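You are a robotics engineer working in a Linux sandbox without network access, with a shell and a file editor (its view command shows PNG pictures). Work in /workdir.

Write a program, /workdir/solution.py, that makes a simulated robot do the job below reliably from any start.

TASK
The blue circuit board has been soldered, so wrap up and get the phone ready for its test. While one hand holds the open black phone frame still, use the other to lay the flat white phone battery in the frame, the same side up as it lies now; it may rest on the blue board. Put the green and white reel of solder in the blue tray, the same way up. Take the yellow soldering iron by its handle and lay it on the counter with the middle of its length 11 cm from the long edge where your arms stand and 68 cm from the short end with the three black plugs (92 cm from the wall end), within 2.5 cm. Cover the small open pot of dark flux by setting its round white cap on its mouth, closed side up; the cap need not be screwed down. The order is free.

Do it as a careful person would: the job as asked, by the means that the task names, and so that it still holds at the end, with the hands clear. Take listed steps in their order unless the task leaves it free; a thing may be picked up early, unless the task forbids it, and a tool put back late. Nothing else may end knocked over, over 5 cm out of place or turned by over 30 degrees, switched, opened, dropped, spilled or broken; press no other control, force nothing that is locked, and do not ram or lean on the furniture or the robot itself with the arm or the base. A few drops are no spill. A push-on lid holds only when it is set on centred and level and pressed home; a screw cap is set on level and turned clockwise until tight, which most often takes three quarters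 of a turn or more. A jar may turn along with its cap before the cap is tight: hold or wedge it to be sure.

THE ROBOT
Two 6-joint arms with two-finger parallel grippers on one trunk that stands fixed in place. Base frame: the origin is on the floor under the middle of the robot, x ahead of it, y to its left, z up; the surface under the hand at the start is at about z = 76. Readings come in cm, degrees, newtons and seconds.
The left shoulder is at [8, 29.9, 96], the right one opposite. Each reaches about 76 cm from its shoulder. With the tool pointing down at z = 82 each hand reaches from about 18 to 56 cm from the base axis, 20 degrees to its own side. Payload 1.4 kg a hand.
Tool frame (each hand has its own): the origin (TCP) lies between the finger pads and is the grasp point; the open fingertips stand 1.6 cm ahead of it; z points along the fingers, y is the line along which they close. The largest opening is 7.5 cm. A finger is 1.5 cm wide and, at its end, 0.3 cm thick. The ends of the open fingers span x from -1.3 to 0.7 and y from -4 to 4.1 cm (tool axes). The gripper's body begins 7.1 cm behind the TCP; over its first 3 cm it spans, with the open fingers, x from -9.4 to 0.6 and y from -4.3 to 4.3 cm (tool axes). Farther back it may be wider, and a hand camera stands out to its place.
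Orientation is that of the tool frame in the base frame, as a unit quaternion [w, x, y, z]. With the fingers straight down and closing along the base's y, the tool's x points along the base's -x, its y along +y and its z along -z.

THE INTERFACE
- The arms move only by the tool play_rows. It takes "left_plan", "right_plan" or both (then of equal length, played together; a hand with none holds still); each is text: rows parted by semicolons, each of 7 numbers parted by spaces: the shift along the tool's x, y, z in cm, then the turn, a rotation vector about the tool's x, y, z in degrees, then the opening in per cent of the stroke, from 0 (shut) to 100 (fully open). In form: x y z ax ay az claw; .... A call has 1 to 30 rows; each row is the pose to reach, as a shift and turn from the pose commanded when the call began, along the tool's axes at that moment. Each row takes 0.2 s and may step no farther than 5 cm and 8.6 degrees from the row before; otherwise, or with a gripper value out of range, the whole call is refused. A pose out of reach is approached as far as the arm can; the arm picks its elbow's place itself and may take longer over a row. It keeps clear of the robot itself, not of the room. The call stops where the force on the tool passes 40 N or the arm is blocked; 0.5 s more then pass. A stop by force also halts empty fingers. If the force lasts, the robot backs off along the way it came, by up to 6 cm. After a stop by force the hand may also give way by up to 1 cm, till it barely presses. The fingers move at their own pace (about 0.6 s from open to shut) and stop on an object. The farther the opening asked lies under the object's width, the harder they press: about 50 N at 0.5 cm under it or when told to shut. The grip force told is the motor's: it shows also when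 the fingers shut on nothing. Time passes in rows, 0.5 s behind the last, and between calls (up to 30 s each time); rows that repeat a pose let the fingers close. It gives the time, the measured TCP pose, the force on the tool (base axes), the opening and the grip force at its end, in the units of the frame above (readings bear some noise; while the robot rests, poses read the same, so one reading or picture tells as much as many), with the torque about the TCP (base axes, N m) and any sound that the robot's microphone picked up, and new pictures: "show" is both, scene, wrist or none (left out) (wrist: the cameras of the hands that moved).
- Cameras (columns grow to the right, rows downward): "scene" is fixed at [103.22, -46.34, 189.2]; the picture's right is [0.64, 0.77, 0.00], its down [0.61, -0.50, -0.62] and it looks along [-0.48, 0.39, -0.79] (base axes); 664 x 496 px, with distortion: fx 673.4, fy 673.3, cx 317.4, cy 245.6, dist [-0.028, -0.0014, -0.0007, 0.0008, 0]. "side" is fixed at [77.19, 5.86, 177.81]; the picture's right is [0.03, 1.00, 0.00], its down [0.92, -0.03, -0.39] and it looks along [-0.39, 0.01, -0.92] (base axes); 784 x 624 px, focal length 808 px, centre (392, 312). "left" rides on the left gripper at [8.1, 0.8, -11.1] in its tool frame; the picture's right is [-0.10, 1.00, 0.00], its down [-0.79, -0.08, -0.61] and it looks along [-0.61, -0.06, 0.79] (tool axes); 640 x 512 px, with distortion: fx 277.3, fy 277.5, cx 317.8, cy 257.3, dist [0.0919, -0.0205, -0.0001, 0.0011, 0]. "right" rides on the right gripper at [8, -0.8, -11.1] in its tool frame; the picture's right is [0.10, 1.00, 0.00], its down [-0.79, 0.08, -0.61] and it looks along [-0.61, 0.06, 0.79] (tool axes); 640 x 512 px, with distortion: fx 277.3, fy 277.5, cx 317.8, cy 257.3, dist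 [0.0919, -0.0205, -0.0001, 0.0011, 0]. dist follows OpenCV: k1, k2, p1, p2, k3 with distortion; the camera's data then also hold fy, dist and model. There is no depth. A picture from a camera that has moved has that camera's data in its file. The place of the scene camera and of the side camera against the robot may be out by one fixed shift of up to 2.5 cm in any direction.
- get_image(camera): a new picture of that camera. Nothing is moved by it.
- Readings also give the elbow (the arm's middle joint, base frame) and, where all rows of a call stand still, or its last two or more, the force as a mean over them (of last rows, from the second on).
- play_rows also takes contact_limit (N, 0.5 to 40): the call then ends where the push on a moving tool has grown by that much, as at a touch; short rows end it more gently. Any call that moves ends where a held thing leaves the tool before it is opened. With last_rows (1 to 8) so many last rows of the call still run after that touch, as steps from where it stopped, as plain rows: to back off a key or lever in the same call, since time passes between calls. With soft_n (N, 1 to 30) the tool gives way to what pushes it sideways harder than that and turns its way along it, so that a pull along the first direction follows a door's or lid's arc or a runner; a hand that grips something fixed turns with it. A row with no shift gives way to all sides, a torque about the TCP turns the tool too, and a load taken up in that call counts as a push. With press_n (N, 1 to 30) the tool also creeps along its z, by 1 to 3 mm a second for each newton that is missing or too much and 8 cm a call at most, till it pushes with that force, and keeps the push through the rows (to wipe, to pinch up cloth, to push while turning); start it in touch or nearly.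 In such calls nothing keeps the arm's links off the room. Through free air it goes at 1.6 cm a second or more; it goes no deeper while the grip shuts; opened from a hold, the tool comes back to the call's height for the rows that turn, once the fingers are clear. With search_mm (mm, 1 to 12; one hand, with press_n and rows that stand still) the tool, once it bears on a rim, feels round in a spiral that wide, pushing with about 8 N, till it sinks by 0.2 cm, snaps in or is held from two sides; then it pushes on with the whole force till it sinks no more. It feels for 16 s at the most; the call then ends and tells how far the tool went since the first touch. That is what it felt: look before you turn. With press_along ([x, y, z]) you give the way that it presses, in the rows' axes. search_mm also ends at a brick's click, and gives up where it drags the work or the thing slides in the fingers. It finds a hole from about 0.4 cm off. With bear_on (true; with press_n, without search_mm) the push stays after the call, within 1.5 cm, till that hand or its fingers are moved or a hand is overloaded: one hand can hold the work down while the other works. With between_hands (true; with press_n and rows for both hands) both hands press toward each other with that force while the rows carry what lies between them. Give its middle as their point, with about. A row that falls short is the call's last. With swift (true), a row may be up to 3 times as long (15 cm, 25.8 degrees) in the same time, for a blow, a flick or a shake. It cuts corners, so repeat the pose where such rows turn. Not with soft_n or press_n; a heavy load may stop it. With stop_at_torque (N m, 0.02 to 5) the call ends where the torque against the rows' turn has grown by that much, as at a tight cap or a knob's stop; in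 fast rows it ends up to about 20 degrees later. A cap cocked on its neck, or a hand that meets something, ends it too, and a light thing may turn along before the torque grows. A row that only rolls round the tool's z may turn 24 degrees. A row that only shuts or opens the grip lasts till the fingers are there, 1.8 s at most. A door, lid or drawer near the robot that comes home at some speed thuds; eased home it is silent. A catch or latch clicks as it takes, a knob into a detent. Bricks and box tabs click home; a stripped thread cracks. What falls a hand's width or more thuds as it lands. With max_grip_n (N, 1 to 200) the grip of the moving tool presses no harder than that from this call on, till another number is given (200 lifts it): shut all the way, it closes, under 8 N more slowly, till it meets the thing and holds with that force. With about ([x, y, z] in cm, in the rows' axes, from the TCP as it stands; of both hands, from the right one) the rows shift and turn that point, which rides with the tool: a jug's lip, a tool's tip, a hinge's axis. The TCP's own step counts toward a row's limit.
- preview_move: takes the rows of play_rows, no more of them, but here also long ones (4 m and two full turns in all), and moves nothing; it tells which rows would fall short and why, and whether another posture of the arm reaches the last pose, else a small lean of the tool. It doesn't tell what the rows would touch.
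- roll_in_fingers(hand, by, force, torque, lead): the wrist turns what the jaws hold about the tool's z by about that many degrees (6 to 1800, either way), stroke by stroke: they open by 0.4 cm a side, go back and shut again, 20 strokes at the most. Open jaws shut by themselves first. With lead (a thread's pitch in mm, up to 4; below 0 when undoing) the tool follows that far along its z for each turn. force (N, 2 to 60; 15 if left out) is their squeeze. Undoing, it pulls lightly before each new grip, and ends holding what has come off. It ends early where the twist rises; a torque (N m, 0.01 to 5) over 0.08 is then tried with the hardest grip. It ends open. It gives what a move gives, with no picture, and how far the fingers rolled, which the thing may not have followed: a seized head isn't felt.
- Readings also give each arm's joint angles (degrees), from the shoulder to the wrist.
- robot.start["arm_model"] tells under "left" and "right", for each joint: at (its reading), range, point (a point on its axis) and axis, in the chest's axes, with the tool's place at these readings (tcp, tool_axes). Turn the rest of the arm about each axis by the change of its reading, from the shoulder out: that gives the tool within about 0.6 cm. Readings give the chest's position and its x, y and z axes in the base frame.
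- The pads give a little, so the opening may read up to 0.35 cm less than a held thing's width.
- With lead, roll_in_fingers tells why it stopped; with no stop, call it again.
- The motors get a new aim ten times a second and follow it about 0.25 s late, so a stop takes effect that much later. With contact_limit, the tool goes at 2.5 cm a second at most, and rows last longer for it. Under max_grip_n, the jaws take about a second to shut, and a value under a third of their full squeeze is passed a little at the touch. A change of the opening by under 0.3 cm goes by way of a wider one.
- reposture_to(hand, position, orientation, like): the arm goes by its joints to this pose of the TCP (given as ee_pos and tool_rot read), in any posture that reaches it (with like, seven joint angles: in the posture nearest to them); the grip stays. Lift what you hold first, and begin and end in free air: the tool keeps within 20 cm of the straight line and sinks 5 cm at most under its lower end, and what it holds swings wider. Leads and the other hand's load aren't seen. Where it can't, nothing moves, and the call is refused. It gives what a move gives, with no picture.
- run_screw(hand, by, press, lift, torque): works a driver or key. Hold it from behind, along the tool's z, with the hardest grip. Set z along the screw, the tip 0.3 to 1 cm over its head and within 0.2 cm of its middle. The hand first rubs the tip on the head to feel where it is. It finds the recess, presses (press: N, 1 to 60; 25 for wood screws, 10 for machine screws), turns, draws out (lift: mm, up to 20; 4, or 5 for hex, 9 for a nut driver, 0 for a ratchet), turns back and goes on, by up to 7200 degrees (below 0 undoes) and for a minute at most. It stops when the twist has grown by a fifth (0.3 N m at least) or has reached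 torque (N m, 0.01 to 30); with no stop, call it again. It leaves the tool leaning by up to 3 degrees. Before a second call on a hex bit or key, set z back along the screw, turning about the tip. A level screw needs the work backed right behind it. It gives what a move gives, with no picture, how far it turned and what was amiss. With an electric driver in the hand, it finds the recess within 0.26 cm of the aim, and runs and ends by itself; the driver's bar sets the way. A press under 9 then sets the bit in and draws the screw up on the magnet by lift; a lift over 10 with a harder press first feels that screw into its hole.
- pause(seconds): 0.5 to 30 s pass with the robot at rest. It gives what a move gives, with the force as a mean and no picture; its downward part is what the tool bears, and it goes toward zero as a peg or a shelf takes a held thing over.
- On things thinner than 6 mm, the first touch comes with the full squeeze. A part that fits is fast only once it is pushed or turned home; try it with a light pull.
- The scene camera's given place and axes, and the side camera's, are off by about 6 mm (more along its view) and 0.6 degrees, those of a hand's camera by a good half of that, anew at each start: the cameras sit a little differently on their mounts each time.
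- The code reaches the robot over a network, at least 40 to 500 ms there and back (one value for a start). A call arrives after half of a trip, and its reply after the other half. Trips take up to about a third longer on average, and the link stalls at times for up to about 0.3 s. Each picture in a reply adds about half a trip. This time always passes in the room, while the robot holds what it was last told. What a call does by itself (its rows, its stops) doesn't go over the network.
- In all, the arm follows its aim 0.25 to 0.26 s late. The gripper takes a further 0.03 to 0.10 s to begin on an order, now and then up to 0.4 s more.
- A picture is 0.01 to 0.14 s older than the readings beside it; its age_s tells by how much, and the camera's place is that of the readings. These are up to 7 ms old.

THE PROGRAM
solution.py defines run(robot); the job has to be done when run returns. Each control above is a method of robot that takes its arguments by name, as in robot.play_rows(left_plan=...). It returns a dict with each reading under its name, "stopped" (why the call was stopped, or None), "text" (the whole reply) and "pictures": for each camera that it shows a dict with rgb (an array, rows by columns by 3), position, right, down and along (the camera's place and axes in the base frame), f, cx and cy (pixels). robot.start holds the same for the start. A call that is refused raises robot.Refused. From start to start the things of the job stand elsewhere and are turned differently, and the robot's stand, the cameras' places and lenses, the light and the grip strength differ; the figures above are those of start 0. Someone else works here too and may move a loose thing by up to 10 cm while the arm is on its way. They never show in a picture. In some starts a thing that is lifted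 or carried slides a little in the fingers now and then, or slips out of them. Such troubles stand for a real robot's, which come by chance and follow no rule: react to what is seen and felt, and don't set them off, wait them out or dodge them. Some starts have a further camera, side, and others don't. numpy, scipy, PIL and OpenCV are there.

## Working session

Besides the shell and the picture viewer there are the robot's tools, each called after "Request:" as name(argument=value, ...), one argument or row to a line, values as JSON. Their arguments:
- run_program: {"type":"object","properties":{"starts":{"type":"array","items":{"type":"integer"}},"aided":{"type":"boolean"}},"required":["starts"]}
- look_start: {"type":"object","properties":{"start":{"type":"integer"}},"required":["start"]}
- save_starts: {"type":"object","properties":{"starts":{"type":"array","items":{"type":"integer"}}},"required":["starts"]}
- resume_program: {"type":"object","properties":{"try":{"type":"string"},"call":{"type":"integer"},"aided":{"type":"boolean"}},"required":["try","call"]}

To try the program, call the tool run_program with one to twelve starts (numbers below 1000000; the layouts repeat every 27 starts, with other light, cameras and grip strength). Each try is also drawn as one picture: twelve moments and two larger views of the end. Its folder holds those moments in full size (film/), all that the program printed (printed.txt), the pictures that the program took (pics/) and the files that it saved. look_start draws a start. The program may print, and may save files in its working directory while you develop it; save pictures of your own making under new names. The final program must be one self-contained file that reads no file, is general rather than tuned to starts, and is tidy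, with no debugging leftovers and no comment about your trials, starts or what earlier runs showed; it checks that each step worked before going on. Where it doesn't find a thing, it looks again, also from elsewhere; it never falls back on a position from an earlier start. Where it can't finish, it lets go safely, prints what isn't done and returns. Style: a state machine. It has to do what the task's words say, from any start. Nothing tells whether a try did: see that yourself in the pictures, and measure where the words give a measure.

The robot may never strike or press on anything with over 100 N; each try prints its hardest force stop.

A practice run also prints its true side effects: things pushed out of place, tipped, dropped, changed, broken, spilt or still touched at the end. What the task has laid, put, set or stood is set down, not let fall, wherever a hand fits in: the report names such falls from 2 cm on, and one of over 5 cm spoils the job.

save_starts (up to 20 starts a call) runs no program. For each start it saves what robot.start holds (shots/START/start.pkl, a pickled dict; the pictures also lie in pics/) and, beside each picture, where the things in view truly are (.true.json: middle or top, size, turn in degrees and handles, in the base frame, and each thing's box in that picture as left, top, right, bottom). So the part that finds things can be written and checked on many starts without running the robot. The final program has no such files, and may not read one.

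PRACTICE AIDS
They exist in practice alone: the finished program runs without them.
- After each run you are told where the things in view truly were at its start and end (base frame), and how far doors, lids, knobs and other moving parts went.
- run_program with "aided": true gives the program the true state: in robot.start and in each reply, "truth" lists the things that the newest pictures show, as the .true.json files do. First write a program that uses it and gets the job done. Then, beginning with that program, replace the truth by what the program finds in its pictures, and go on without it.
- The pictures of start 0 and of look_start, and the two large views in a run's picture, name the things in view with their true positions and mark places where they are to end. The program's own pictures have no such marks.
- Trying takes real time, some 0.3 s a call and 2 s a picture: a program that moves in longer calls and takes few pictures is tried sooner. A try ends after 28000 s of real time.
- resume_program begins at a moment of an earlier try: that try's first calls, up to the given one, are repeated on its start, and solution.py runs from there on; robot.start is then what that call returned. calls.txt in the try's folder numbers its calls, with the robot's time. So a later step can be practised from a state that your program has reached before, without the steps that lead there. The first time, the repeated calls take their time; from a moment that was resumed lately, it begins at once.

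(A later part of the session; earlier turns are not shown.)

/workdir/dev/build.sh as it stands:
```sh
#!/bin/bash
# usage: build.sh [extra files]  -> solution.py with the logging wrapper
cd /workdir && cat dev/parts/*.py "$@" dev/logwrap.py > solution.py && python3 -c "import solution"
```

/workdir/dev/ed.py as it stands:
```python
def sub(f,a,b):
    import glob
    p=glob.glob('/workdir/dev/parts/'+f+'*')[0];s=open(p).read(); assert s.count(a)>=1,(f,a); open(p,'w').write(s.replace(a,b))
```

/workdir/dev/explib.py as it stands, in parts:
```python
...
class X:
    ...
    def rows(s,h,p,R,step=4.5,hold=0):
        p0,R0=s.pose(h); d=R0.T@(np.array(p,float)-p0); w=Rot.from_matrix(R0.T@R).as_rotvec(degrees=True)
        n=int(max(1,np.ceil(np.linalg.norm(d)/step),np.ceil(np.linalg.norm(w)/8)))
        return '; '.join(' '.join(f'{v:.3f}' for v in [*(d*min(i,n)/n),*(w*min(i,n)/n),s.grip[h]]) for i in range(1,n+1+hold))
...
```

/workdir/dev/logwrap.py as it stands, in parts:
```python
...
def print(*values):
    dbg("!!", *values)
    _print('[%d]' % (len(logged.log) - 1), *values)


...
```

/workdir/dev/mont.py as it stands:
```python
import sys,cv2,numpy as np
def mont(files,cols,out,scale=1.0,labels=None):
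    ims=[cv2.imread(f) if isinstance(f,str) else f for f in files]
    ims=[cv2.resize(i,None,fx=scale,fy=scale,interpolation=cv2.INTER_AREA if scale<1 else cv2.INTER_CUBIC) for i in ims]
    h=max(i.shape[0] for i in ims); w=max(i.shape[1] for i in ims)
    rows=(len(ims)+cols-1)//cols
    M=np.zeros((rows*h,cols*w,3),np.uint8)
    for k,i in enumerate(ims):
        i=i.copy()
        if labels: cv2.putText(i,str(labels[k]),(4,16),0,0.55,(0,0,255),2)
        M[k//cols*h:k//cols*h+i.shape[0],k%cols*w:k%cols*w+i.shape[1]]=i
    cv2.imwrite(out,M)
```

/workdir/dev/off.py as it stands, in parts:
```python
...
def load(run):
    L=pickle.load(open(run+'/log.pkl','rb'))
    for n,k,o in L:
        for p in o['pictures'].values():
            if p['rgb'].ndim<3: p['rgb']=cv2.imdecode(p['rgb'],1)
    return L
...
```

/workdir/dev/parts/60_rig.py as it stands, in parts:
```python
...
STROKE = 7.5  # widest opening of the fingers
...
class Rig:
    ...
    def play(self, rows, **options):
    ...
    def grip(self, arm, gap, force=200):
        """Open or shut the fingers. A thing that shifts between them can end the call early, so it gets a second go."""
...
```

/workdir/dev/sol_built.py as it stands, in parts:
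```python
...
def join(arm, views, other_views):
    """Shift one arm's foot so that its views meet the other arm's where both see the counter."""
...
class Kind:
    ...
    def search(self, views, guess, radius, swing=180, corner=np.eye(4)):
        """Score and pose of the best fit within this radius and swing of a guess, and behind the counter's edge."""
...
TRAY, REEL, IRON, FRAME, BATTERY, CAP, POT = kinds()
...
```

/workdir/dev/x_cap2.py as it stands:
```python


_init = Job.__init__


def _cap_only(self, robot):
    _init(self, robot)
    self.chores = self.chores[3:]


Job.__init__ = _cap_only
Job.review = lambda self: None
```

```bash
cd /workdir; cat > dev/x2.py <<'E'
import sys; sys.path.insert(0,'dev')
from off import *
np.set_printoptions(precision=2,suppress=True,linewidth=200)
out=[]
for run in sorted(glob.glob('runs/0[1-9]*_start*')):
    try: tr=open(run+'/trace.txt').read()
    except: continue
    m=re.search(r'\[(\d+)\] cover cap(.*?)\[(\d+)\]    height (\S+)',tr,re.S)
    if not m or int(run[5:8])<23: continue
    L=pickle.load(open(run+'/log.pkl','rb')); c=int(m[3])
    P=lambda i: np.array(L[i][2]['left_ee_pos'])
    def T(i,n):
        x=[t['centre'] for t in L[i][2].get('truth',[]) if t['name']==n]
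        return np.array(x[0]) if x else np.full(3,np.nan)
    o=T(c+1,'white flux pot cap')-T(c+1,'small flux pot')
    d=P(c+1)-P(c)
    if np.linalg.norm(d)>0.15 or o[2]<0: print(run[5:].ljust(14),'prev',P(c)-P(c-1),'rel',d,'next',P(c+2)-P(c+1),'FELL' if o[2]<0 else '', 'dt %.2f'%(L[c+1][2]['time']-L[c][2]['time']))
    out.append(d)
out=np.array(out); print(len(out),out.mean(0),out.std(0))
L=pickle.load(open('runs/050_start1028/log.pkl','rb'))
for i in range(52,57): print(L[i][0],L[i][1],L[i][2]['time'],L[i][2]['left_joint angles'],L[i][2]['left_wrist_force'],L[i][2]['left_grasp_force'],L[i][2].get('sound'))
print(L[55][2]['text'][:900])
E
python3 dev/x2.py
```

```text
023_start111   prev [ 0.04 -0.06 -0.15] rel [-0.19  0.08 -0.4 ] next [ 0.02  0.   -0.17]  dt 1.40
023_start135   prev [ 0.11  0.03 -0.25] rel [-0.09 -0.03 -0.15] next [ 0.    0.01 -0.01]  dt 1.80
023_start38    prev [-0.08  0.17 -0.33] rel [-0.06 -0.12 -0.2 ] next [ 0.01 -0.05 -0.02]  dt 1.20
023_start39    prev [ 0.02 -0.01 -0.1 ] rel [-0.11 -0.01 -0.19] next [0. 0. 0.]  dt 1.20
025_start200   prev [ 0.32  0.03 -0.12] rel [-0.03  0.09 -0.21] next [ 0.01 -0.02 -0.01]  dt 1.20
025_start202   prev [-0.01  0.06 -0.14] rel [-0.06  0.   -0.21] next [-0.07 -0.01 -0.14]  dt 1.50
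025_start207   prev [-0.21  0.08 -0.48] rel [-0.13  0.01 -0.11] next [0.16 0.02 0.03]  dt 1.50
025_start209   prev [-0.14  0.06 -0.33] rel [ 0.02  0.   -0.17] next [-0.01  0.   -0.02]  dt 1.20
040_start200   prev [-0.07  0.05 -0.32] rel [-0.08 -0.02 -0.36] next [ 0.05 -0.01  0.  ]  dt 1.30
040_start32    prev [-0.14 -0.01 -0.24] rel [-0.06 -0.02 -0.17] next [ 0.   -0.02  0.  ]  dt 1.40
040_start37    prev [ 0.09 -0.02 -0.04] rel [-0.34 -0.03 -0.71] next [-0.2   0.06 -0.23] FELL dt 1.40
041_start1017  prev [0.21 0.02 0.02] rel [-0.12 -0.08 -0.36] next [0.   0.03 0.  ]  dt 1.50
041_start35    prev [ 0.    0.01 -0.31] rel [ 0.04 -0.03 -0.25] next [-0.01  0.04 -0.01]  dt 1.50
041_start37    prev [-0.02  0.12 -0.41] rel [ 0.07 -0.03 -0.24] next [-0.05  0.01 -0.03]  dt 1.40
041_start41    prev [-0.11 -0.02 -0.67] rel [-0.12  0.03 -0.39] next [ 0.    0.01 -0.01]  dt 1.50
041_start64    prev [ 0.11 -0.02 -0.26] rel [-0.09  0.05 -0.18] next [ 0.    0.01 -0.01]  dt 1.60
048_start1033  prev [ 0.01 -0.07 -0.31] rel [ 0.03  0.05 -0.17] next [ 0.01 -0.02 -0.01]  dt 1.20
048_start38    prev [ 0.08  0.   -0.37] rel [-0.01  0.02 -0.04] next [ 0.01  0.01 -0.08] FELL dt 1.40
049_start1035  prev [ 0.25 -0.04  0.09] rel [0.05 0.14 0.02] next [ 0.05 -0.08 -0.1 ] FELL dt 1.70
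049_start120   prev [ 0.02  0.   -0.45] rel [ 0.17  0.06 -0.01] next [-0.01 -0.01 -0.04]  dt 1.20
049_start38    prev [ 0.06  0.03 -0.19] rel [-0.04 -0.04 -0.15] next [ 0.01  0.   -0.01]  dt 1.40
050_start1017  prev [0.   0.01 0.  ] rel [-0.19 -0.02 -0.19] next [-0.07  0.04 -0.07]  dt 1.50
050_start1028  prev [-0.13  0.02 -0.36] rel [-0.17 -0.01 -0.36] next [ 0.07  0.   -0.04] FELL dt 1.70
050_start205   prev [-0.01 -0.01 -0.32] rel [-0.06  0.04 -0.2 ] next [ 0.02 -0.06  0.04]  dt 1.50
050_start37    prev [-0.03  0.05 -0.18] rel [-0.04  0.11 -0.11] next [ 0.    0.01 -0.25]  dt 1.50
71 [-0.02  0.   -0.1 ] [0.07 0.05 0.13]
play_rows {'left_plan': '0.094 0.039 0.291 0.049 -0.153 -0.085 0.000'} 94.4 [3.9, 47.0, 0.0, 74.0, 36.3, 101.0, 23.4] [-0.6, 0.1, 1.0] 10.1 None
play_rows {'left_plan': '0.174 0.044 0.250 0.109 -0.052 -0.003 0.000'} 95.4 [3.9, 47.1, 0.0, 74.3, 35.7, 101.0, 23.4] [0.3, 0.4, 1.7] 10.1 None
play_rows {'left_plan': '0.161 0.064 0.257 0.043 -0.065 0.012 0.000'} 96.5 [3.9, 47.1, 0.0, 75.0, 35.1, 101.0, 23.4] [0.3, 1.1, 2.6] 9.8 None
play_rows {'left_plan': '0.000 0.000 0.000 0.000 0.000 0.000 52.667; 0.000 0.000 0.000 0.000 0.000 0.000 52.667; 0.000 0.000 0.000 0.000 0.000 0.000 52.667', 'max_grip_n': 200} 98.2 [3.9, 47.1, 0.0, 75.9, 34.3, 100.9, 23.4] [1.9, -0.6, 0.1] 0.1 None
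play_rows {'left_plan': '0.000 0.000 0.000 0.000 0.000 0.000 78.000; 0.000 0.000 0.000 0.000 0.000 0.000 78.000; 0.000 0.000 0.000 0.000 0.000 0.000 78.000', 'max_grip_n': 200} 99.8 [3.9, 47.1, 0.0, 76.1, 33.9, 100.9, 23.4] [1.6, 0.6, 0.0] 0.0 None
time: 98.2
left_ee_pos: [56.67, 27.98, 81.86]
left_tool_rot: [0.212, -0.184, 0.959, 0.044]
left_wrist_force: [1.9, -0.6, 0.1]
left_mean force: [2.86, -0.01, 1.1]
left_wrist_torque: [0.02, 0.05, -0.03]
left_finger_gap: 3.98
left_grasp_force: 0.1
left_joint angles: [3.9, 47.1, 0.0, 75.9, 34.3, 100.9, 23.4]
left_elbow: [27.48, 28.8, 113.83]
right_ee_pos: [34.15, -34.34, 96.97]
right_tool_rot: [-0.009, -0.026, 1.0, -0.001]
right_wrist_force: [1.9, -1.1, 0.0]
right_mean force: [2.28, -0.19, 0.38]
right_wrist_torque: [0.06, -0.02, 0.05]
right_finger_gap: 7.5
right_grasp_force: 0.0
right_joint angles: [-7.1, 13.1, 0.0, 92.5, 75.4, 90.3, -10.1]
right_elbow: [14.1, -30.69, 121.56]
left joints allow a turn about the tool's z of: [140.0, -90.0]
chest position: [-0.01, -0.01, 95.99]
chest axes: [[1.0, 0.0, 0.0], [0.0, 1.0, 0.0], [0.0, 0.0, 1.0]]
```

```bash
cd /workdir; sed -n 50,58p runs/050_start1028/calls.txt | cut -c1-200; cat > solution.py <<'E'
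import numpy as np
def show(tag, r):
    t={x['name']:x for x in r.get('truth',[])}
    c=t.get('white flux pot cap'); p=t.get('small flux pot')
    print(tag, r['time'], r['left_ee_pos'], r['left_finger_gap'], r['left_grasp_force'], r['left_wrist_force'], c and (c['centre'],c['tilt'],c['foot_top_z']), p and p['centre'])
def run(robot):
    show('start', robot.start)
    for i in range(3):
        show('wait', robot.play_rows(left_plan='0 0 0 0 0 0 0'))
    show('open', robot.play_rows(left_plan='0 0 0 0 0 0 52.667;0 0 0 0 0 0 52.667;0 0 0 0 0 0 52.667', max_grip_n=200))
E
```

```text
50 92.3 s play_rows
51 93.3 s play_rows
52 94.4 s play_rows
53 95.4 s play_rows
54 96.5 s play_rows
55 98.2 s play_rows
56 99.8 s play_rows
57 100.8 s play_rows
58 102.5 s play_rows
```

Request:
resume_program(
  try="050_start1028",
  call=54,
  aided=true,
)

```text
start 1028: the program ran to its end; ended at 101 s after 4 calls; force stops 0; side effects: none; picture: runs/051_start1028/film.png
truly, at the start (base frame, cm): phone frame middle [49.5, 13.5, 76.3], turned -92.0 degrees; white phone battery middle [47.5, 26.1, 76.3], turned 16.0 degrees; solder reel middle [46.7, -42.7, 77.5], turned -72.0 degrees; blue parts tray top [45.5, -17.0, 76.3], turned -90.0 degrees; yellow soldering iron middle [58.3, 5.1, 77.1], turned 121.0 degrees; repair counter top [54.0, 18.0, 76.0], turned -90.0 degrees; white flux pot cap middle [44.8, 39.0, 76.5], turned -90.0 degrees; small flux pot middle [57.2, 28.1, 78.3], turned 16.0 degrees; blue parts tray middle [45.5, -17.0, 76.8], turned -90.0 degrees; blue circuit board middle [50.1, 14.9, 76.4], turned -94.0 degrees; yellow cord middle [46.9, 34.0, 76.7]; tiny port board middle [54.3, 16.3, 76.1], turned -90.0 degrees; metal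 shield plate middle [55.2, -12.5, 76.5], turned -128.0 degrees; black speaker module middle [58.5, 21.8, 76.2], turned -77.0 degrees; glass screen guard middle [56.7, -12.0, 76.1], turned -151.0 degrees; green precision screwdriver middle [53.0, 38.2, 76.6], turned -25.0 degrees
truly, at the end (base frame, cm): phone frame middle [49.5, 13.5, 76.3], turned -92.0 degrees; white phone battery middle [47.5, 26.1, 76.3], turned 16.0 degrees; solder reel middle [46.7, -42.7, 77.5], turned -72.0 degrees; blue parts tray top [45.5, -17.0, 76.3], turned -90.0 degrees; yellow soldering iron middle [58.3, 5.1, 77.1], turned 121.0 degrees; repair counter top [54.0, 18.0, 76.0], turned -90.0 degrees; white flux pot cap middle [57.3, 28.2, 80.7], turned -107.0 degrees; small flux pot middle [57.3, 28.2, 78.3], turned 16.0 degrees; green charging board middle [60.2, 23.7, 76.1], turned -58.0 degrees; black speaker module middle [58.5, 21.8, 76.2], turned -77.0 degrees; black antenna cover middle [65.5, 26.1, 76.2], turned -117.0 degrees; burnt brown sponge middle [62.0, 19.1, 77.0]; thin black wire middle [57.8, 38.2, 76.2]; green precision screwdriver middle [53.0, 38.2, 76.6], turned -25.0 degrees; yellow cord middle [46.9, 34.0, 76.7]; tiny port board middle [54.3, 16.3, 76.1], turned -90.0 degrees
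truly, parts that move: warmer key slides from 0 (shut) to 2 (open) mm: -0 at the start, -0 to -0 on the way, -0 at the end
start 96.5 [56.84, 28.01, 82.22] 3.39 10.1 [-0.6, -0.6, 1.2] ([57.3, 28.2, 81.3], 0, [80.8, 81.8]) [57.2, 28.1, 78.3]
wait 97.6 [56.83, 28.0, 82.21] 3.39 9.7 [0.6, -0.2, 2.0] ([57.3, 28.2, 81.3], 0, [80.8, 81.8]) [57.2, 28.1, 78.3]
wait 98.6 [56.83, 28.0, 82.2] 3.39 9.9 [1.0, 0.2, 1.7] ([57.3, 28.2, 81.3], 0, [80.8, 81.8]) [57.2, 28.1, 78.3]
wait 99.6 [56.82, 28.0, 82.19] 3.39 9.3 [0.0, 0.7, 1.8] ([57.3, 28.1, 81.3], 0, [80.8, 81.7]) [57.2, 28.1, 78.3]
open 101.2 [56.71, 27.97, 81.79] 3.98 0.1 [1.8, -0.5, 0.9] ([57.3, 28.2, 80.7], 0, [80.2, 81.2]) [57.3, 28.2, 78.3]
```

```bash
cd /workdir; cat > solution.py <<'E'
import numpy as np
def show(tag, r):
    t={x['name']:x for x in r.get('truth',[])}
    c=t.get('white flux pot cap'); p=t.get('small flux pot')
    print(tag, r['time'], r['left_ee_pos'], r['left_finger_gap'], r['left_grasp_force'], r['left_wrist_force'], c and (c['centre'],c['tilt'],c['foot_top_z']), p and p['centre'])
def run(robot):
    show('start', robot.start)
    show('open', robot.play_rows(left_plan='0 0 0 0 0 0 52.667;0 0 0 0 0 0 52.667;0 0 0 0 0 0 52.667', max_grip_n=200))
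E
```

```text
(no output)
```

Request:
resume_program(
  try="050_start1028",
  call=54,
  aided=true,
)

```text
start 1028: the program ran to its end; ended at 98 s after 1 calls; force stops 0; side effects: flux pot/cap was dropped, not set down; picture: runs/052_start1028/film.png
truly, at the start (base frame, cm): phone frame middle [49.5, 13.5, 76.3], turned -92.0 degrees; white phone battery middle [47.5, 26.1, 76.3], turned 16.0 degrees; solder reel middle [46.7, -42.7, 77.5], turned -72.0 degrees; blue parts tray top [45.5, -17.0, 76.3], turned -90.0 degrees; yellow soldering iron middle [58.3, 5.1, 77.1], turned 121.0 degrees; repair counter top [54.0, 18.0, 76.0], turned -90.0 degrees; white flux pot cap middle [44.8, 39.0, 76.5], turned -90.0 degrees; small flux pot middle [57.2, 28.1, 78.3], turned 16.0 degrees; blue parts tray middle [45.5, -17.0, 76.8], turned -90.0 degrees; blue circuit board middle [50.1, 14.9, 76.4], turned -94.0 degrees; yellow cord middle [46.9, 34.0, 76.7]; tiny port board middle [54.3, 16.3, 76.1], turned -90.0 degrees; metal shield plate middle [55.2, -12.5, 76.5], turned -128.0 degrees; black speaker module middle [58.5, 21.8, 76.2], turned -77.0 degrees; glass screen guard middle [56.7, -12.0, 76.1], turned -151.0 degrees; green precision screwdriver middle [53.0, 38.2, 76.6], turned -25.0 degrees
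truly, at the end (base frame, cm): phone frame middle [49.5, 13.5, 76.3], turned -92.0 degrees; white phone battery middle [47.5, 26.1, 76.3], turned 16.0 degrees; solder reel middle [46.7, -42.7, 77.5], turned -72.0 degrees; blue parts tray top [45.5, -17.0, 76.3], turned -90.0 degrees; yellow soldering iron middle [58.3, 5.1, 77.1], turned 121.0 degrees; repair counter top [54.0, 18.0, 76.0], turned -90.0 degrees; white flux pot cap middle [54.0, 29.6, 76.5], turned -37.0 degrees; small flux pot middle [57.2, 28.1, 78.3], turned 16.0 degrees; burnt flux crumb middle [53.2, 28.2, 76.1], turned -90.0 degrees; green charging board middle [60.2, 23.7, 76.1], turned -58.0 degrees; black speaker module middle [58.5, 21.8, 76.2], turned -77.0 degrees; burnt flux crumb middle [61.5, 23.9, 76.1], turned -40.0 degrees; burnt flux crumb middle [62.0, 22.7, 76.1], turned -70.0 degrees; black antenna cover middle [65.5, 26.1, 76.2], turned -117.0 degrees; burnt brown sponge middle [62.0, 19.1, 77.0]; thin black wire middle [57.8, 38.2, 76.2]
start 96.5 [56.84, 28.01, 82.22] 3.39 10.1 [-0.6, -0.6, 1.2] ([57.3, 28.2, 81.3], 0, [80.8, 81.8]) [57.2, 28.1, 78.3]
open 98.2 [56.68, 27.98, 81.89] 3.97 0.1 [1.9, 0.3, 0.9] ([54.0, 29.6, 76.5], 178, [76.0, 77.1]) [57.2, 28.1, 78.3]
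```

```bash
cd /workdir; sed -i "s/, max_grip_n=200//" solution.py
```

```text
(no output)
```

Request:
resume_program(
  try="050_start1028",
  call=54,
  aided=true,
)

```text
start 1028: the program ran to its end; ended at 98 s after 1 calls; force stops 0; side effects: flux pot/cap was dropped, not set down; picture: runs/053_start1028/film.png
truly, at the start (base frame, cm): phone frame middle [49.5, 13.5, 76.3], turned -92.0 degrees; white phone battery middle [47.5, 26.1, 76.3], turned 16.0 degrees; solder reel middle [46.7, -42.7, 77.5], turned -72.0 degrees; blue parts tray top [45.5, -17.0, 76.3], turned -90.0 degrees; yellow soldering iron middle [58.3, 5.1, 77.1], turned 121.0 degrees; repair counter top [54.0, 18.0, 76.0], turned -90.0 degrees; white flux pot cap middle [44.8, 39.0, 76.5], turned -90.0 degrees; small flux pot middle [57.2, 28.1, 78.3], turned 16.0 degrees; blue parts tray middle [45.5, -17.0, 76.8], turned -90.0 degrees; blue circuit board middle [50.1, 14.9, 76.4], turned -94.0 degrees; yellow cord middle [46.9, 34.0, 76.7]; tiny port board middle [54.3, 16.3, 76.1], turned -90.0 degrees; metal shield plate middle [55.2, -12.5, 76.5], turned -128.0 degrees; black speaker module middle [58.5, 21.8, 76.2], turned -77.0 degrees; glass screen guard middle [56.7, -12.0, 76.1], turned -151.0 degrees; green precision screwdriver middle [53.0, 38.2, 76.6], turned -25.0 degrees
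truly, at the end (base frame, cm): phone frame middle [49.5, 13.5, 76.3], turned -92.0 degrees; white phone battery middle [47.5, 26.1, 76.3], turned 16.0 degrees; solder reel middle [46.7, -42.7, 77.5], turned -72.0 degrees; blue parts tray top [45.5, -17.0, 76.3], turned -90.0 degrees; yellow soldering iron middle [58.3, 5.1, 77.1], turned 121.0 degrees; repair counter top [54.0, 18.0, 76.0], turned -90.0 degrees; white flux pot cap middle [54.0, 29.6, 76.5], turned -37.0 degrees; small flux pot middle [57.2, 28.1, 78.3], turned 16.0 degrees; burnt flux crumb middle [53.2, 28.2, 76.1], turned -90.0 degrees; green charging board middle [60.2, 23.7, 76.1], turned -58.0 degrees; black speaker module middle [58.5, 21.8, 76.2], turned -77.0 degrees; burnt flux crumb middle [61.5, 23.9, 76.1], turned -40.0 degrees; burnt flux crumb middle [62.0, 22.7, 76.1], turned -70.0 degrees; black antenna cover middle [65.5, 26.1, 76.2], turned -117.0 degrees; burnt brown sponge middle [62.0, 19.1, 77.0]; thin black wire middle [57.8, 38.2, 76.2]
start 96.5 [56.84, 28.01, 82.22] 3.39 10.1 [-0.6, -0.6, 1.2] ([57.3, 28.2, 81.3], 0, [80.8, 81.8]) [57.2, 28.1, 78.3]
open 98.2 [56.68, 27.98, 81.89] 3.97 0.1 [1.9, 0.3, 0.9] ([54.0, 29.6, 76.5], 178, [76.0, 77.1]) [57.2, 28.1, 78.3]
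```

Request:
resume_program(
  try="049_start1035",
  call=87,
  aided=true,
)

```text
start 1035: the program ran to its end; ended at 153 s after 1 calls; force stops 0; side effects: none; picture: runs/054_start1035/film.png
truly, at the start (base frame, cm): phone frame middle [49.5, 13.5, 76.3], turned -92.0 degrees; white phone battery middle [44.6, 26.5, 76.5], turned 61.0 degrees; solder reel middle [50.4, -34.0, 77.5], turned 7.0 degrees; blue parts tray top [45.5, -17.0, 76.3], turned -90.0 degrees; yellow soldering iron middle [58.3, 5.1, 77.1], turned 121.0 degrees; repair counter top [54.0, 18.0, 76.0], turned -90.0 degrees; white flux pot cap middle [44.8, 39.0, 76.5], turned -90.0 degrees; small flux pot middle [58.4, 31.6, 78.3], turned -102.0 degrees; blue parts tray middle [45.5, -17.0, 76.8], turned -90.0 degrees; blue circuit board middle [50.1, 14.9, 76.4], turned -94.0 degrees; yellow cord middle [46.9, 33.9, 76.7]; tiny port board middle [54.3, 16.3, 76.1], turned -90.0 degrees; metal shield plate middle [55.2, -12.5, 76.5], turned -128.0 degrees; black speaker module middle [58.5, 21.8, 76.2], turned -77.0 degrees; glass screen guard middle [56.7, -12.0, 76.1], turned -151.0 degrees; green precision screwdriver middle [53.0, 38.2, 76.6], turned -25.0 degrees
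truly, at the end (base frame, cm): phone frame middle [49.5, 13.5, 76.3], turned -92.0 degrees; white phone battery middle [44.6, 26.5, 76.5], turned 61.0 degrees; solder reel middle [50.4, -34.0, 77.5], turned 7.0 degrees; blue parts tray top [45.5, -17.0, 76.3], turned -90.0 degrees; yellow soldering iron middle [58.3, 5.1, 77.1], turned 121.0 degrees; repair counter top [54.0, 18.0, 76.0], turned -90.0 degrees; white flux pot cap middle [60.3, 35.9, 76.5], turned 175.0 degrees; small flux pot middle [58.4, 31.6, 78.3], turned -102.0 degrees; thin black wire middle [57.8, 38.2, 76.2]; green charging board middle [60.2, 23.7, 76.1], turned -58.0 degrees; green precision screwdriver middle [53.0, 38.2, 76.6], turned -26.0 degrees; black antenna cover middle [65.5, 26.1, 76.2], turned -117.0 degrees; black speaker module middle [58.5, 21.8, 76.2], turned -77.0 degrees; long black lead middle [55.5, 42.5, 76.8]; yellow cord middle [46.9, 33.9, 76.7]; black plastic ring middle [58.0, 45.9, 77.6], turned -129.0 degrees
truly, parts that move: warmer key slides from 0 (shut) to 2 (open) mm: -0 at the start, -0 to -0 on the way, -0 at the end
start 151.2 [58.24, 31.79, 83.72] 3.35 9.1 [3.3, 0.4, 1.0] ([58.6, 31.8, 81.7], 0, [81.2, 82.2]) [58.4, 31.6, 78.3]
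open 152.7 [58.33, 31.95, 83.71] 4.02 0.1 [-0.4, 0.0, 0.5] ([60.3, 35.9, 76.5], 180, [76.0, 77.0]) [58.4, 31.6, 78.3]
```

```bash
cd /workdir; cp dev/bak/b20/solution_final.py solution.py; ls runs/053_start1028/film runs/053_start1028/pics runs/054_start1035/film
```

```text
runs/053_start1028/film:
00_95s.png
01_95s.png
02_95s.png
03_95s.png
04_95s.png
05_95s.png
06_98s.png
07_98s.png
08_98s.png
09_98s.png
10_98s.png
11_98s.png

runs/054_start1035/film:
00_0s.png
01_14s.png
02_25s.png
03_37s.png
04_56s.png
05_67s.png
06_86s.png
07_98s.png
08_112s.png
09_126s.png
10_142s.png
11_153s.pngls: cannot access 'runs/053_start1028/pics': No such file or directory
```

View /workdir/runs/053_start1028/film.png

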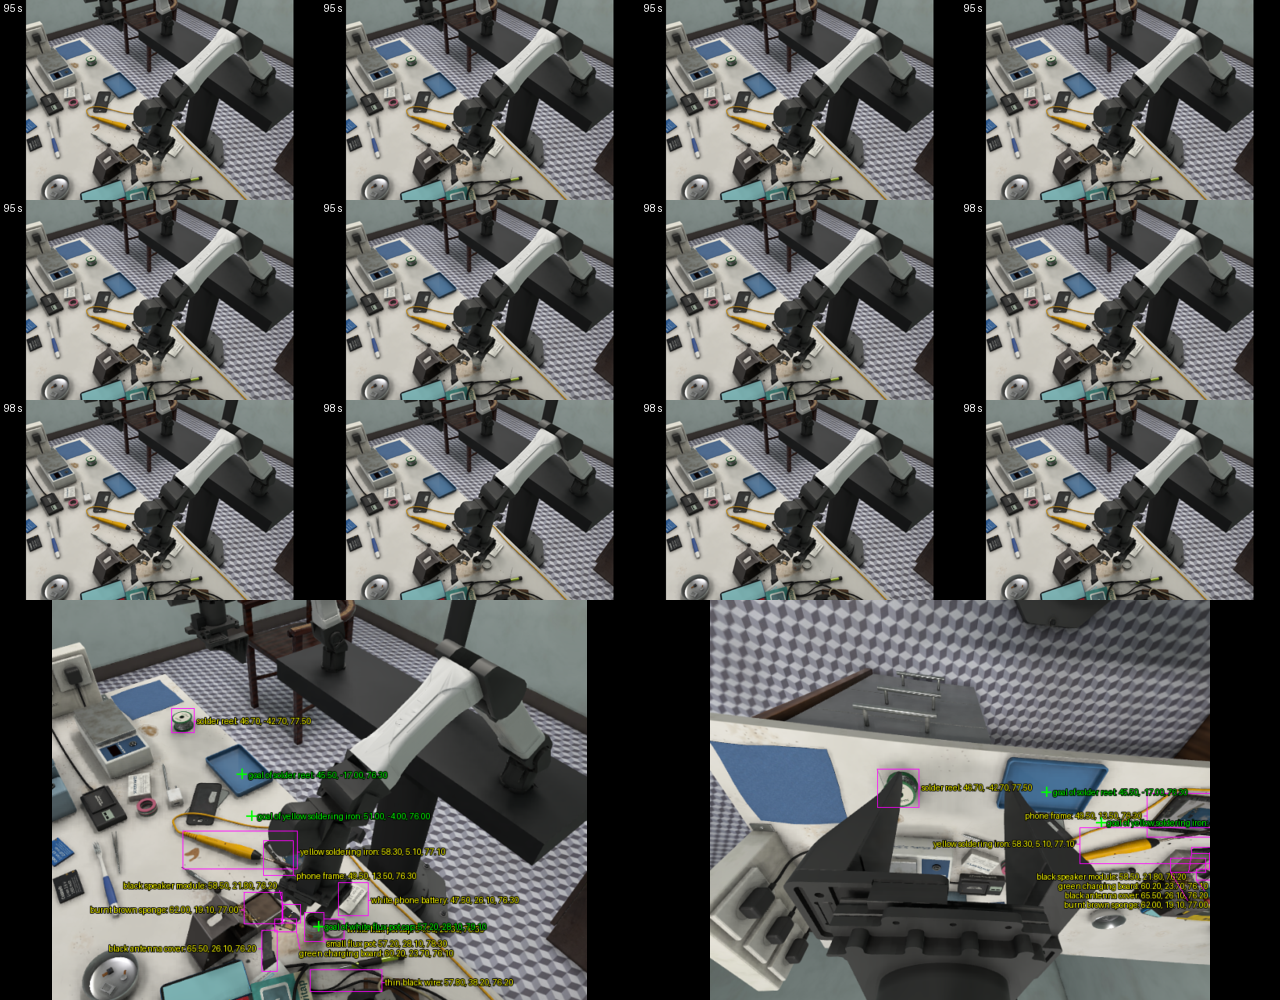

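```bash
cd /workdir; grep -n "  height\|nudge cap" runs/048_start38/trace.txt runs/040_start37/trace.txt | cut -c1-120; cat > solution.py <<'E'
import numpy as np
def show(tag, r):
    t={x['name']:x for x in r.get('truth',[])}
    c=t.get('white flux pot cap'); p=t.get('small flux pot')
    print(tag, r['time'], r['left_ee_pos'], r['left_finger_gap'], r['left_grasp_force'], r['left_wrist_force'], c and (c['centre'],c['tilt'],c['foot_top_z']), p and p['centre'], r['stopped'])
def run(robot):
    show('start', robot.start)
    show('open', robot.play_rows(left_plan=';'.join('0 0 0 0 0 0 %.2f'%(100*g/7.5) for g in np.linspace(3.1,3.7,12))))
    show('open', robot.play_rows(left_plan=';'.join('0 0 0 0 0 0 %.2f'%(100*g/7.5) for g in np.linspace(3.7,4.3,4))))
E
```

```text
runs/048_start38/trace.txt:27:[33]    height 0.11
runs/048_start38/trace.txt:50:[54]    height 0.49
runs/048_start38/trace.txt:77:[86]    height 0.09
runs/048_start38/trace.txt:101:[107]    height 0.01
runs/048_start38/trace.txt:131:[140]    height -0.15
runs/048_start38/trace.txt:153:[161]    height -0.01 [ 0.1 -0.6  2.4]
runs/048_start38/trace.txt:154:[162]    height -0.22 [0.7 0.7 5.6]
runs/048_start38/trace.txt:166:[173]    height 0.30
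runs/048_start38/trace.txt:199:[211]    height 0.07
runs/048_start38/trace.txt:220:[227]    height -0.09 [-0.35  0.07 -0.73]
runs/048_start38/trace.txt:221:[228] nudge cap
runs/040_start37/trace.txt:26:[32]    height 0.20
runs/040_start37/trace.txt:48:[53]    height 0.14
runs/040_start37/trace.txt:73:[83]    height 0.13
runs/040_start37/trace.txt:92:[100]    height 0.08
runs/040_start37/trace.txt:119:[131]    height 0.17
runs/040_start37/trace.txt:139:[151]    height 0.29 [-4.9 -2.5  3.9]
runs/040_start37/trace.txt:140:[152]    height 0.13 [-0.2 -0.9  6.5]
runs/040_start37/trace.txt:152:[163]    height 0.38
runs/040_start37/trace.txt:184:[202]    height -0.11
runs/040_start37/trace.txt:207:[222]    height 0.28 [-0.7   0.06 -0.47]
runs/040_start37/trace.txt:208:[223] nudge cap
```

Request:
resume_program(
  try="050_start1028",
  call=54,
  aided=true,
)

```text
start 1028: the program ran to its end; ended at 102 s after 2 calls; force stops 0; side effects: none; picture: runs/055_start1028/film.png
truly, at the start (base frame, cm): phone frame middle [49.5, 13.5, 76.3], turned -92.0 degrees; white phone battery middle [47.5, 26.1, 76.3], turned 16.0 degrees; solder reel middle [46.7, -42.7, 77.5], turned -72.0 degrees; blue parts tray top [45.5, -17.0, 76.3], turned -90.0 degrees; yellow soldering iron middle [58.3, 5.1, 77.1], turned 121.0 degrees; repair counter top [54.0, 18.0, 76.0], turned -90.0 degrees; white flux pot cap middle [44.8, 39.0, 76.5], turned -90.0 degrees; small flux pot middle [57.2, 28.1, 78.3], turned 16.0 degrees; blue parts tray middle [45.5, -17.0, 76.8], turned -90.0 degrees; blue circuit board middle [50.1, 14.9, 76.4], turned -94.0 degrees; yellow cord middle [46.9, 34.0, 76.7]; tiny port board middle [54.3, 16.3, 76.1], turned -90.0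 degrees; metal shield plate middle [55.2, -12.5, 76.5], turned -128.0 degrees; black speaker module middle [58.5, 21.8, 76.2], turned -77.0 degrees; glass screen guard middle [56.7, -12.0, 76.1], turned -151.0 degrees; green precision screwdriver middle [53.0, 38.2, 76.6], turned -25.0 degrees
truly, at the end (base frame, cm): phone frame middle [49.5, 13.5, 76.3], turned -92.0 degrees; white phone battery middle [47.5, 26.1, 76.3], turned 16.0 degrees; solder reel middle [46.7, -42.7, 77.5], turned -72.0 degrees; blue parts tray top [45.5, -17.0, 76.3], turned -90.0 degrees; yellow soldering iron middle [58.3, 5.1, 77.1], turned 121.0 degrees; repair counter top [54.0, 18.0, 76.0], turned -90.0 degrees; white flux pot cap middle [57.3, 28.1, 80.7], turned -107.0 degrees; small flux pot middle [57.3, 28.1, 78.3], turned 16.0 degrees; burnt flux crumb middle [53.2, 28.2, 76.1], turned -90.0 degrees; green charging board middle [60.2, 23.7, 76.1], turned -58.0 degrees; black speaker module middle [58.5, 21.8, 76.2], turned -77.0 degrees; burnt flux crumb middle [61.5, 23.9, 76.1], turned -40.0 degrees; burnt flux crumb middle [62.0, 22.7, 76.1], turned -70.0 degrees; black antenna cover middle [65.5, 26.1, 76.2], turned -117.0 degrees; burnt brown sponge middle [62.0, 19.1, 77.0]; thin black wire middle [57.8, 38.2, 76.2]
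start 96.5 [56.84, 28.01, 82.22] 3.39 10.1 [-0.6, -0.6, 1.2] ([57.3, 28.2, 81.3], 0, [80.8, 81.8]) [57.2, 28.1, 78.3] None
open 99.8 [56.69, 27.98, 81.76] 3.67 0.1 [2.4, 0.3, 0.6] ([57.3, 28.1, 80.7], 0, [80.2, 81.2]) [57.3, 28.1, 78.3] None
open 101.9 [56.49, 27.98, 81.75] 4.29 0.0 [-2.5, 0.0, 0.3] ([57.3, 28.1, 80.7], 0, [80.2, 81.2]) [57.3, 28.1, 78.3] None
```

Request:
resume_program(
  try="049_start1035",
  call=87,
  aided=true,
)

```text
start 1035: the program ran to its end; ended at 158 s after 2 calls; force stops 0; side effects: none; picture: runs/056_start1035/film.png
truly, at the start (base frame, cm): phone frame middle [49.5, 13.5, 76.3], turned -92.0 degrees; white phone battery middle [44.6, 26.5, 76.5], turned 61.0 degrees; solder reel middle [50.4, -34.0, 77.5], turned 7.0 degrees; blue parts tray top [45.5, -17.0, 76.3], turned -90.0 degrees; yellow soldering iron middle [58.3, 5.1, 77.1], turned 121.0 degrees; repair counter top [54.0, 18.0, 76.0], turned -90.0 degrees; white flux pot cap middle [44.8, 39.0, 76.5], turned -90.0 degrees; small flux pot middle [58.4, 31.6, 78.3], turned -102.0 degrees; blue parts tray middle [45.5, -17.0, 76.8], turned -90.0 degrees; blue circuit board middle [50.1, 14.9, 76.4], turned -94.0 degrees; yellow cord middle [46.9, 33.9, 76.7]; tiny port board middle [54.3, 16.3, 76.1], turned -90.0 degrees; metal shield plate middle [55.2, -12.5, 76.5], turned -128.0 degrees; black speaker module middle [58.5, 21.8, 76.2], turned -77.0 degrees; glass screen guard middle [56.7, -12.0, 76.1], turned -151.0 degrees; green precision screwdriver middle [53.0, 38.2, 76.6], turned -25.0 degrees
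truly, at the end (base frame, cm): phone frame middle [49.5, 13.5, 76.3], turned -92.0 degrees; white phone battery middle [44.6, 26.5, 76.5], turned 61.0 degrees; solder reel middle [50.4, -34.0, 77.5], turned 7.0 degrees; blue parts tray top [45.5, -17.0, 76.3], turned -90.0 degrees; yellow soldering iron middle [58.3, 5.1, 77.1], turned 121.0 degrees; repair counter top [54.0, 18.0, 76.0], turned -90.0 degrees; white flux pot cap middle [59.0, 31.8, 80.9], turned -89.0 degrees; small flux pot middle [58.4, 31.6, 78.3], turned -102.0 degrees; thin black wire middle [57.8, 38.2, 76.2]; burnt flux crumb middle [53.2, 28.2, 76.1], turned -90.0 degrees; green charging board middle [60.2, 23.7, 76.1], turned -58.0 degrees; green precision screwdriver middle [53.0, 38.2, 76.6], turned -25.0 degrees; short black wire middle [58.8, 41.1, 76.2]; black antenna cover middle [65.5, 26.1, 76.2], turned -117.0 degrees; black speaker module middle [58.5, 21.8, 76.2], turned -77.0 degrees; long black lead middle [55.5, 42.5, 76.8]
start 151.2 [58.24, 31.79, 83.72] 3.35 9.1 [3.3, 0.4, 1.0] ([58.6, 31.8, 81.7], 0, [81.2, 82.2]) [58.4, 31.6, 78.3] None
open 155.3 [58.37, 31.98, 83.73] 3.7 0.1 [-1.4, -0.1, -0.2] ([59.0, 31.8, 80.9], 23, [79.5, 82.2]) [58.4, 31.6, 78.3] None
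open 157.7 [58.36, 31.94, 83.71] 4.25 0.0 [-1.2, 0.0, 0.5] ([59.0, 31.8, 80.9], 23, [79.5, 82.2]) [58.4, 31.6, 78.3] None
```

```bash
cd /workdir; cat solution.py | head -20; cp solution.py dev/x_slow.py; ls runs | tail -4; cmp runs/048_start38/solution.py runs/048_start37/solution.py && echo same
```

```text
import numpy as np
def show(tag, r):
    t={x['name']:x for x in r.get('truth',[])}
    c=t.get('white flux pot cap'); p=t.get('small flux pot')
    print(tag, r['time'], r['left_ee_pos'], r['left_finger_gap'], r['left_grasp_force'], r['left_wrist_force'], c and (c['centre'],c['tilt'],c['foot_top_z']), p and p['centre'], r['stopped'])
def run(robot):
    show('start', robot.start)
    show('open', robot.play_rows(left_plan=';'.join('0 0 0 0 0 0 %.2f'%(100*g/7.5) for g in np.linspace(3.1,3.7,12))))
    show('open', robot.play_rows(left_plan=';'.join('0 0 0 0 0 0 %.2f'%(100*g/7.5) for g in np.linspace(3.7,4.3,4))))
053_start1028
054_start1035
055_start1028
056_start1035
same
```

Request:
resume_program(
  try="048_start38",
  call=227,
  aided=true,
)

```text
start 38: the program ran to its end; ended at 351 s after 2 calls; force stops 0; side effects: none; picture: runs/057_start38/film.png
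truly, at the start (base frame, cm): phone frame middle [54.5, 13.5, 76.3], turned -92.0 degrees; white phone battery middle [52.1, 28.0, 76.3], turned -166.0 degrees; solder reel middle [59.9, -42.1, 77.5], turned 33.0 degrees; blue parts tray top [50.5, -17.0, 76.3], turned -90.0 degrees; yellow soldering iron middle [63.3, 5.1, 77.1], turned 121.0 degrees; repair counter top [59.0, 18.0, 76.0], turned -90.0 degrees; white flux pot cap middle [49.8, 39.0, 76.5], turned -90.0 degrees; small flux pot middle [61.6, 28.2, 78.3], turned 33.0 degrees; blue parts tray middle [50.5, -17.0, 76.8], turned -90.0 degrees; blue circuit board middle [55.1, 14.9, 76.4], turned -94.0 degrees; yellow cord middle [51.9, 34.0, 76.7]; tiny port board middle [59.3, 16.3, 76.1], turned -90.0 degrees; metal shield plate middle [60.2, -12.5, 76.5], turned -128.0 degrees; glass screen guard middle [61.7, -12.0, 76.1], turned -151.0 degrees; black speaker module middle [63.5, 21.8, 76.2], turned -77.0 degrees; black back cover middle [62.4, -12.1, 76.3], turned -128.0 degrees
truly, at the end (base frame, cm): phone frame middle [54.9, 14.0, 76.3], turned -88.0 degrees; white phone battery middle [54.4, 14.8, 76.7], turned 90.0 degrees; solder reel middle [51.6, -17.7, 77.9], turned 34.0 degrees; blue parts tray top [50.5, -17.0, 76.3], turned -90.0 degrees; yellow soldering iron middle [56.5, -2.9, 77.1], turned -175.0 degrees; repair counter top [59.0, 18.0, 76.0], turned -90.0 degrees; white flux pot cap middle [68.2, 28.6, 76.5], turned -80.0 degrees; small flux pot middle [61.6, 28.2, 78.3], turned 33.0 degrees; green charging board middle [65.2, 23.7, 76.1], turned -58.0 degrees; black speaker module middle [63.5, 21.8, 76.2], turned -77.0 degrees; black antenna cover middle [70.5, 26.1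, 76.2], turned -117.0 degrees; thin black wire middle [62.8, 38.2, 76.2]; burnt brown sponge middle [67.0, 19.1, 77.0]; yellow cord middle [52.6, 34.8, 76.7]; green precision screwdriver middle [58.0, 38.2, 76.6], turned -25.0 degrees; tiny port board middle [59.7, 16.4, 76.1], turned -89.0 degrees
truly, parts that move: warmer key slides from 0 (shut) to 2 (open) mm: -0 at the start, -0 to -0 on the way, -0 at the end; top steel drawer slides from 0 (shut) to 465 (open) mm: 0 at the start, 0 to 0 on the way, 0 at the end
start 345.2 [61.76, 27.9, 81.56] 3.43 11.2 [-0.5, -0.2, 1.5] ([62.1, 28.2, 81.3], 0, [80.9, 81.8]) [61.6, 28.2, 78.3] None
open 349.3 [61.75, 27.89, 81.44] 3.73 0.1 [-1.5, -0.4, 1.2] ([68.2, 28.6, 76.5], 180, [76.0, 76.9]) [61.6, 28.2, 78.3] None
open 350.8 [61.74, 27.88, 81.43] 4.24 0.1 [-1.9, -0.3, 0.8] ([68.2, 28.6, 76.5], 180, [76.0, 76.9]) [61.6, 28.2, 78.3] None
```

Request:
resume_program(
  try="040_start37",
  call=222,
  aided=true,
)

```text
start 37: the program ran to its end; ended at 346 s after 2 calls; force stops 0; side effects: none; picture: runs/058_start37/film.png
truly, at the start (base frame, cm): phone frame middle [54.5, 13.5, 76.3], turned -92.0 degrees; white phone battery middle [50.2, 27.2, 76.5], turned 53.0 degrees; solder reel middle [58.3, -43.2, 77.5], turned -157.0 degrees; blue parts tray top [50.5, -17.0, 76.3], turned -90.0 degrees; yellow soldering iron middle [63.3, 5.1, 77.1], turned 121.0 degrees; repair counter top [59.0, 18.0, 76.0], turned -90.0 degrees; white flux pot cap middle [49.8, 39.0, 76.5], turned -90.0 degrees; small flux pot middle [63.6, 28.8, 78.3], turned 115.0 degrees; blue parts tray middle [50.5, -17.0, 76.8], turned -90.0 degrees; blue circuit board middle [55.1, 14.9, 76.4], turned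 -94.0 degrees; yellow cord middle [51.9, 34.0, 76.7]; tiny port board middle [59.3, 16.3, 76.1], turned -90.0 degrees; metal shield plate middle [60.2, -12.5, 76.5], turned -128.0 degrees; black speaker module middle [63.5, 21.8, 76.2], turned -77.0 degrees; green precision screwdriver middle [58.0, 38.2, 76.6], turned -25.0 degrees; glass screen guard middle [61.7, -12.0, 76.1], turned -151.0 degrees
truly, at the end (base frame, cm): phone frame middle [54.8, 13.8, 76.3], turned -91.0 degrees; white phone battery middle [54.6, 15.1, 76.7], turned -94.0 degrees; solder reel middle [50.1, -15.5, 77.9], turned -152.0 degrees; blue parts tray top [50.5, -17.0, 76.3], turned -90.0 degrees; yellow soldering iron middle [56.2, -4.0, 77.1], turned -175.0 degrees; repair counter top [59.0, 18.0, 76.0], turned -90.0 degrees; white flux pot cap middle [70.7, 28.1, 77.3], turned -120.0 degrees; small flux pot middle [63.9, 28.8, 78.3], turned 115.0 degrees; green charging board middle [65.2, 23.7, 76.1], turned -58.0 degrees; black speaker module middle [63.5, 21.8, 76.2], turned -77.0 degrees; black antenna cover middle [70.5, 26.1, 76.2], turned -117.0 degrees; thin black wire middle [62.8, 38.2, 76.2]; burnt brown sponge middle [67.0, 19.1, 77.0]; green precision screwdriver middle [58.0, 38.2, 76.6], turned -25.0 degrees; brass wool middle [71.2, 19.1, 78.5], turned -88.0 degrees; yellow cord middle [52.5, 34.6, 76.7]
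truly, parts that move: warmer key slides from 0 (shut) to 2 (open) mm: -0 at the start, -0 to -0 on the way, -0 at the end; top steel drawer slides from 0 (shut) to 465 (open) mm: 0 at the start, 0 to 0 on the way, 0 at the end
start 340.0 [63.81, 28.83, 82.04] 3.36 13.3 [-4.6, -0.5, 2.0] ([64.3, 28.8, 81.2], 0, [80.7, 81.7]) [63.9, 28.8, 78.3] None
open 344.1 [63.26, 28.78, 80.9] 3.67 0.0 [0.8, 0.5, 1.5] ([70.7, 28.1, 77.3], 159, [76.0, 78.6]) [63.9, 28.8, 78.3] None
open 346.1 [63.21, 28.82, 80.89] 4.25 0.1 [1.3, -0.9, 0.6] ([70.7, 28.1, 77.3], 159, [76.0, 78.6]) [63.9, 28.8, 78.3] None
```

```bash
cd /workdir; python3 - <<'E'
import sys; sys.path.insert(0,'dev')
from ed import sub
sub('60','''    def play(self, rows, **options):
        plans = {}
''','''    def play(self, rows, **options):
        """Play these rows. One that names no opening keeps that of its arm."""
        plans = {}
''')
sub('60',"for value in (*row, arm.opening)) for row in own)","for value in (*row, arm.opening)[:7]) for row in own)")
sub('60','''    def lower(self, arm, target''','''    def loosen(self, arm, width):
        """Open the fingers so slowly and so little that they guide what slides down between them."""
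        openings = 100 / STROKE * np.linspace(width - 0.35, width + 0.25, 12)
        arm.opening = openings[-1]
        self.play({arm: np.c_[np.zeros((12, 6)), openings]})

    def lower(self, arm, target''')
sub('70','''        rig.grip(arm, self.plan.width + 0.5)
        self.places[CAP], self.in_hand = self.plan.goal, None
''','''        self.places[CAP], self.in_hand = self.plan.goal, None
        rig.loosen(arm, self.plan.width)
''')
E
grep -n "def loosen" -A6 dev/parts/60_rig.py; dev/build.sh dev/x_cap2.py && echo built
```

```text
155:    def loosen(self, arm, width):
156-        """Open the fingers so slowly and so little that they guide what slides down between them."""
157-        openings = 100 / STROKE * np.linspace(width - 0.35, width + 0.25, 12)
158-        arm.opening = openings[-1]
159-        self.play({arm: np.c_[np.zeros((12, 6)), openings]})
160-
161-    def lower(self, arm, target, depth, push=0.55):
built
```

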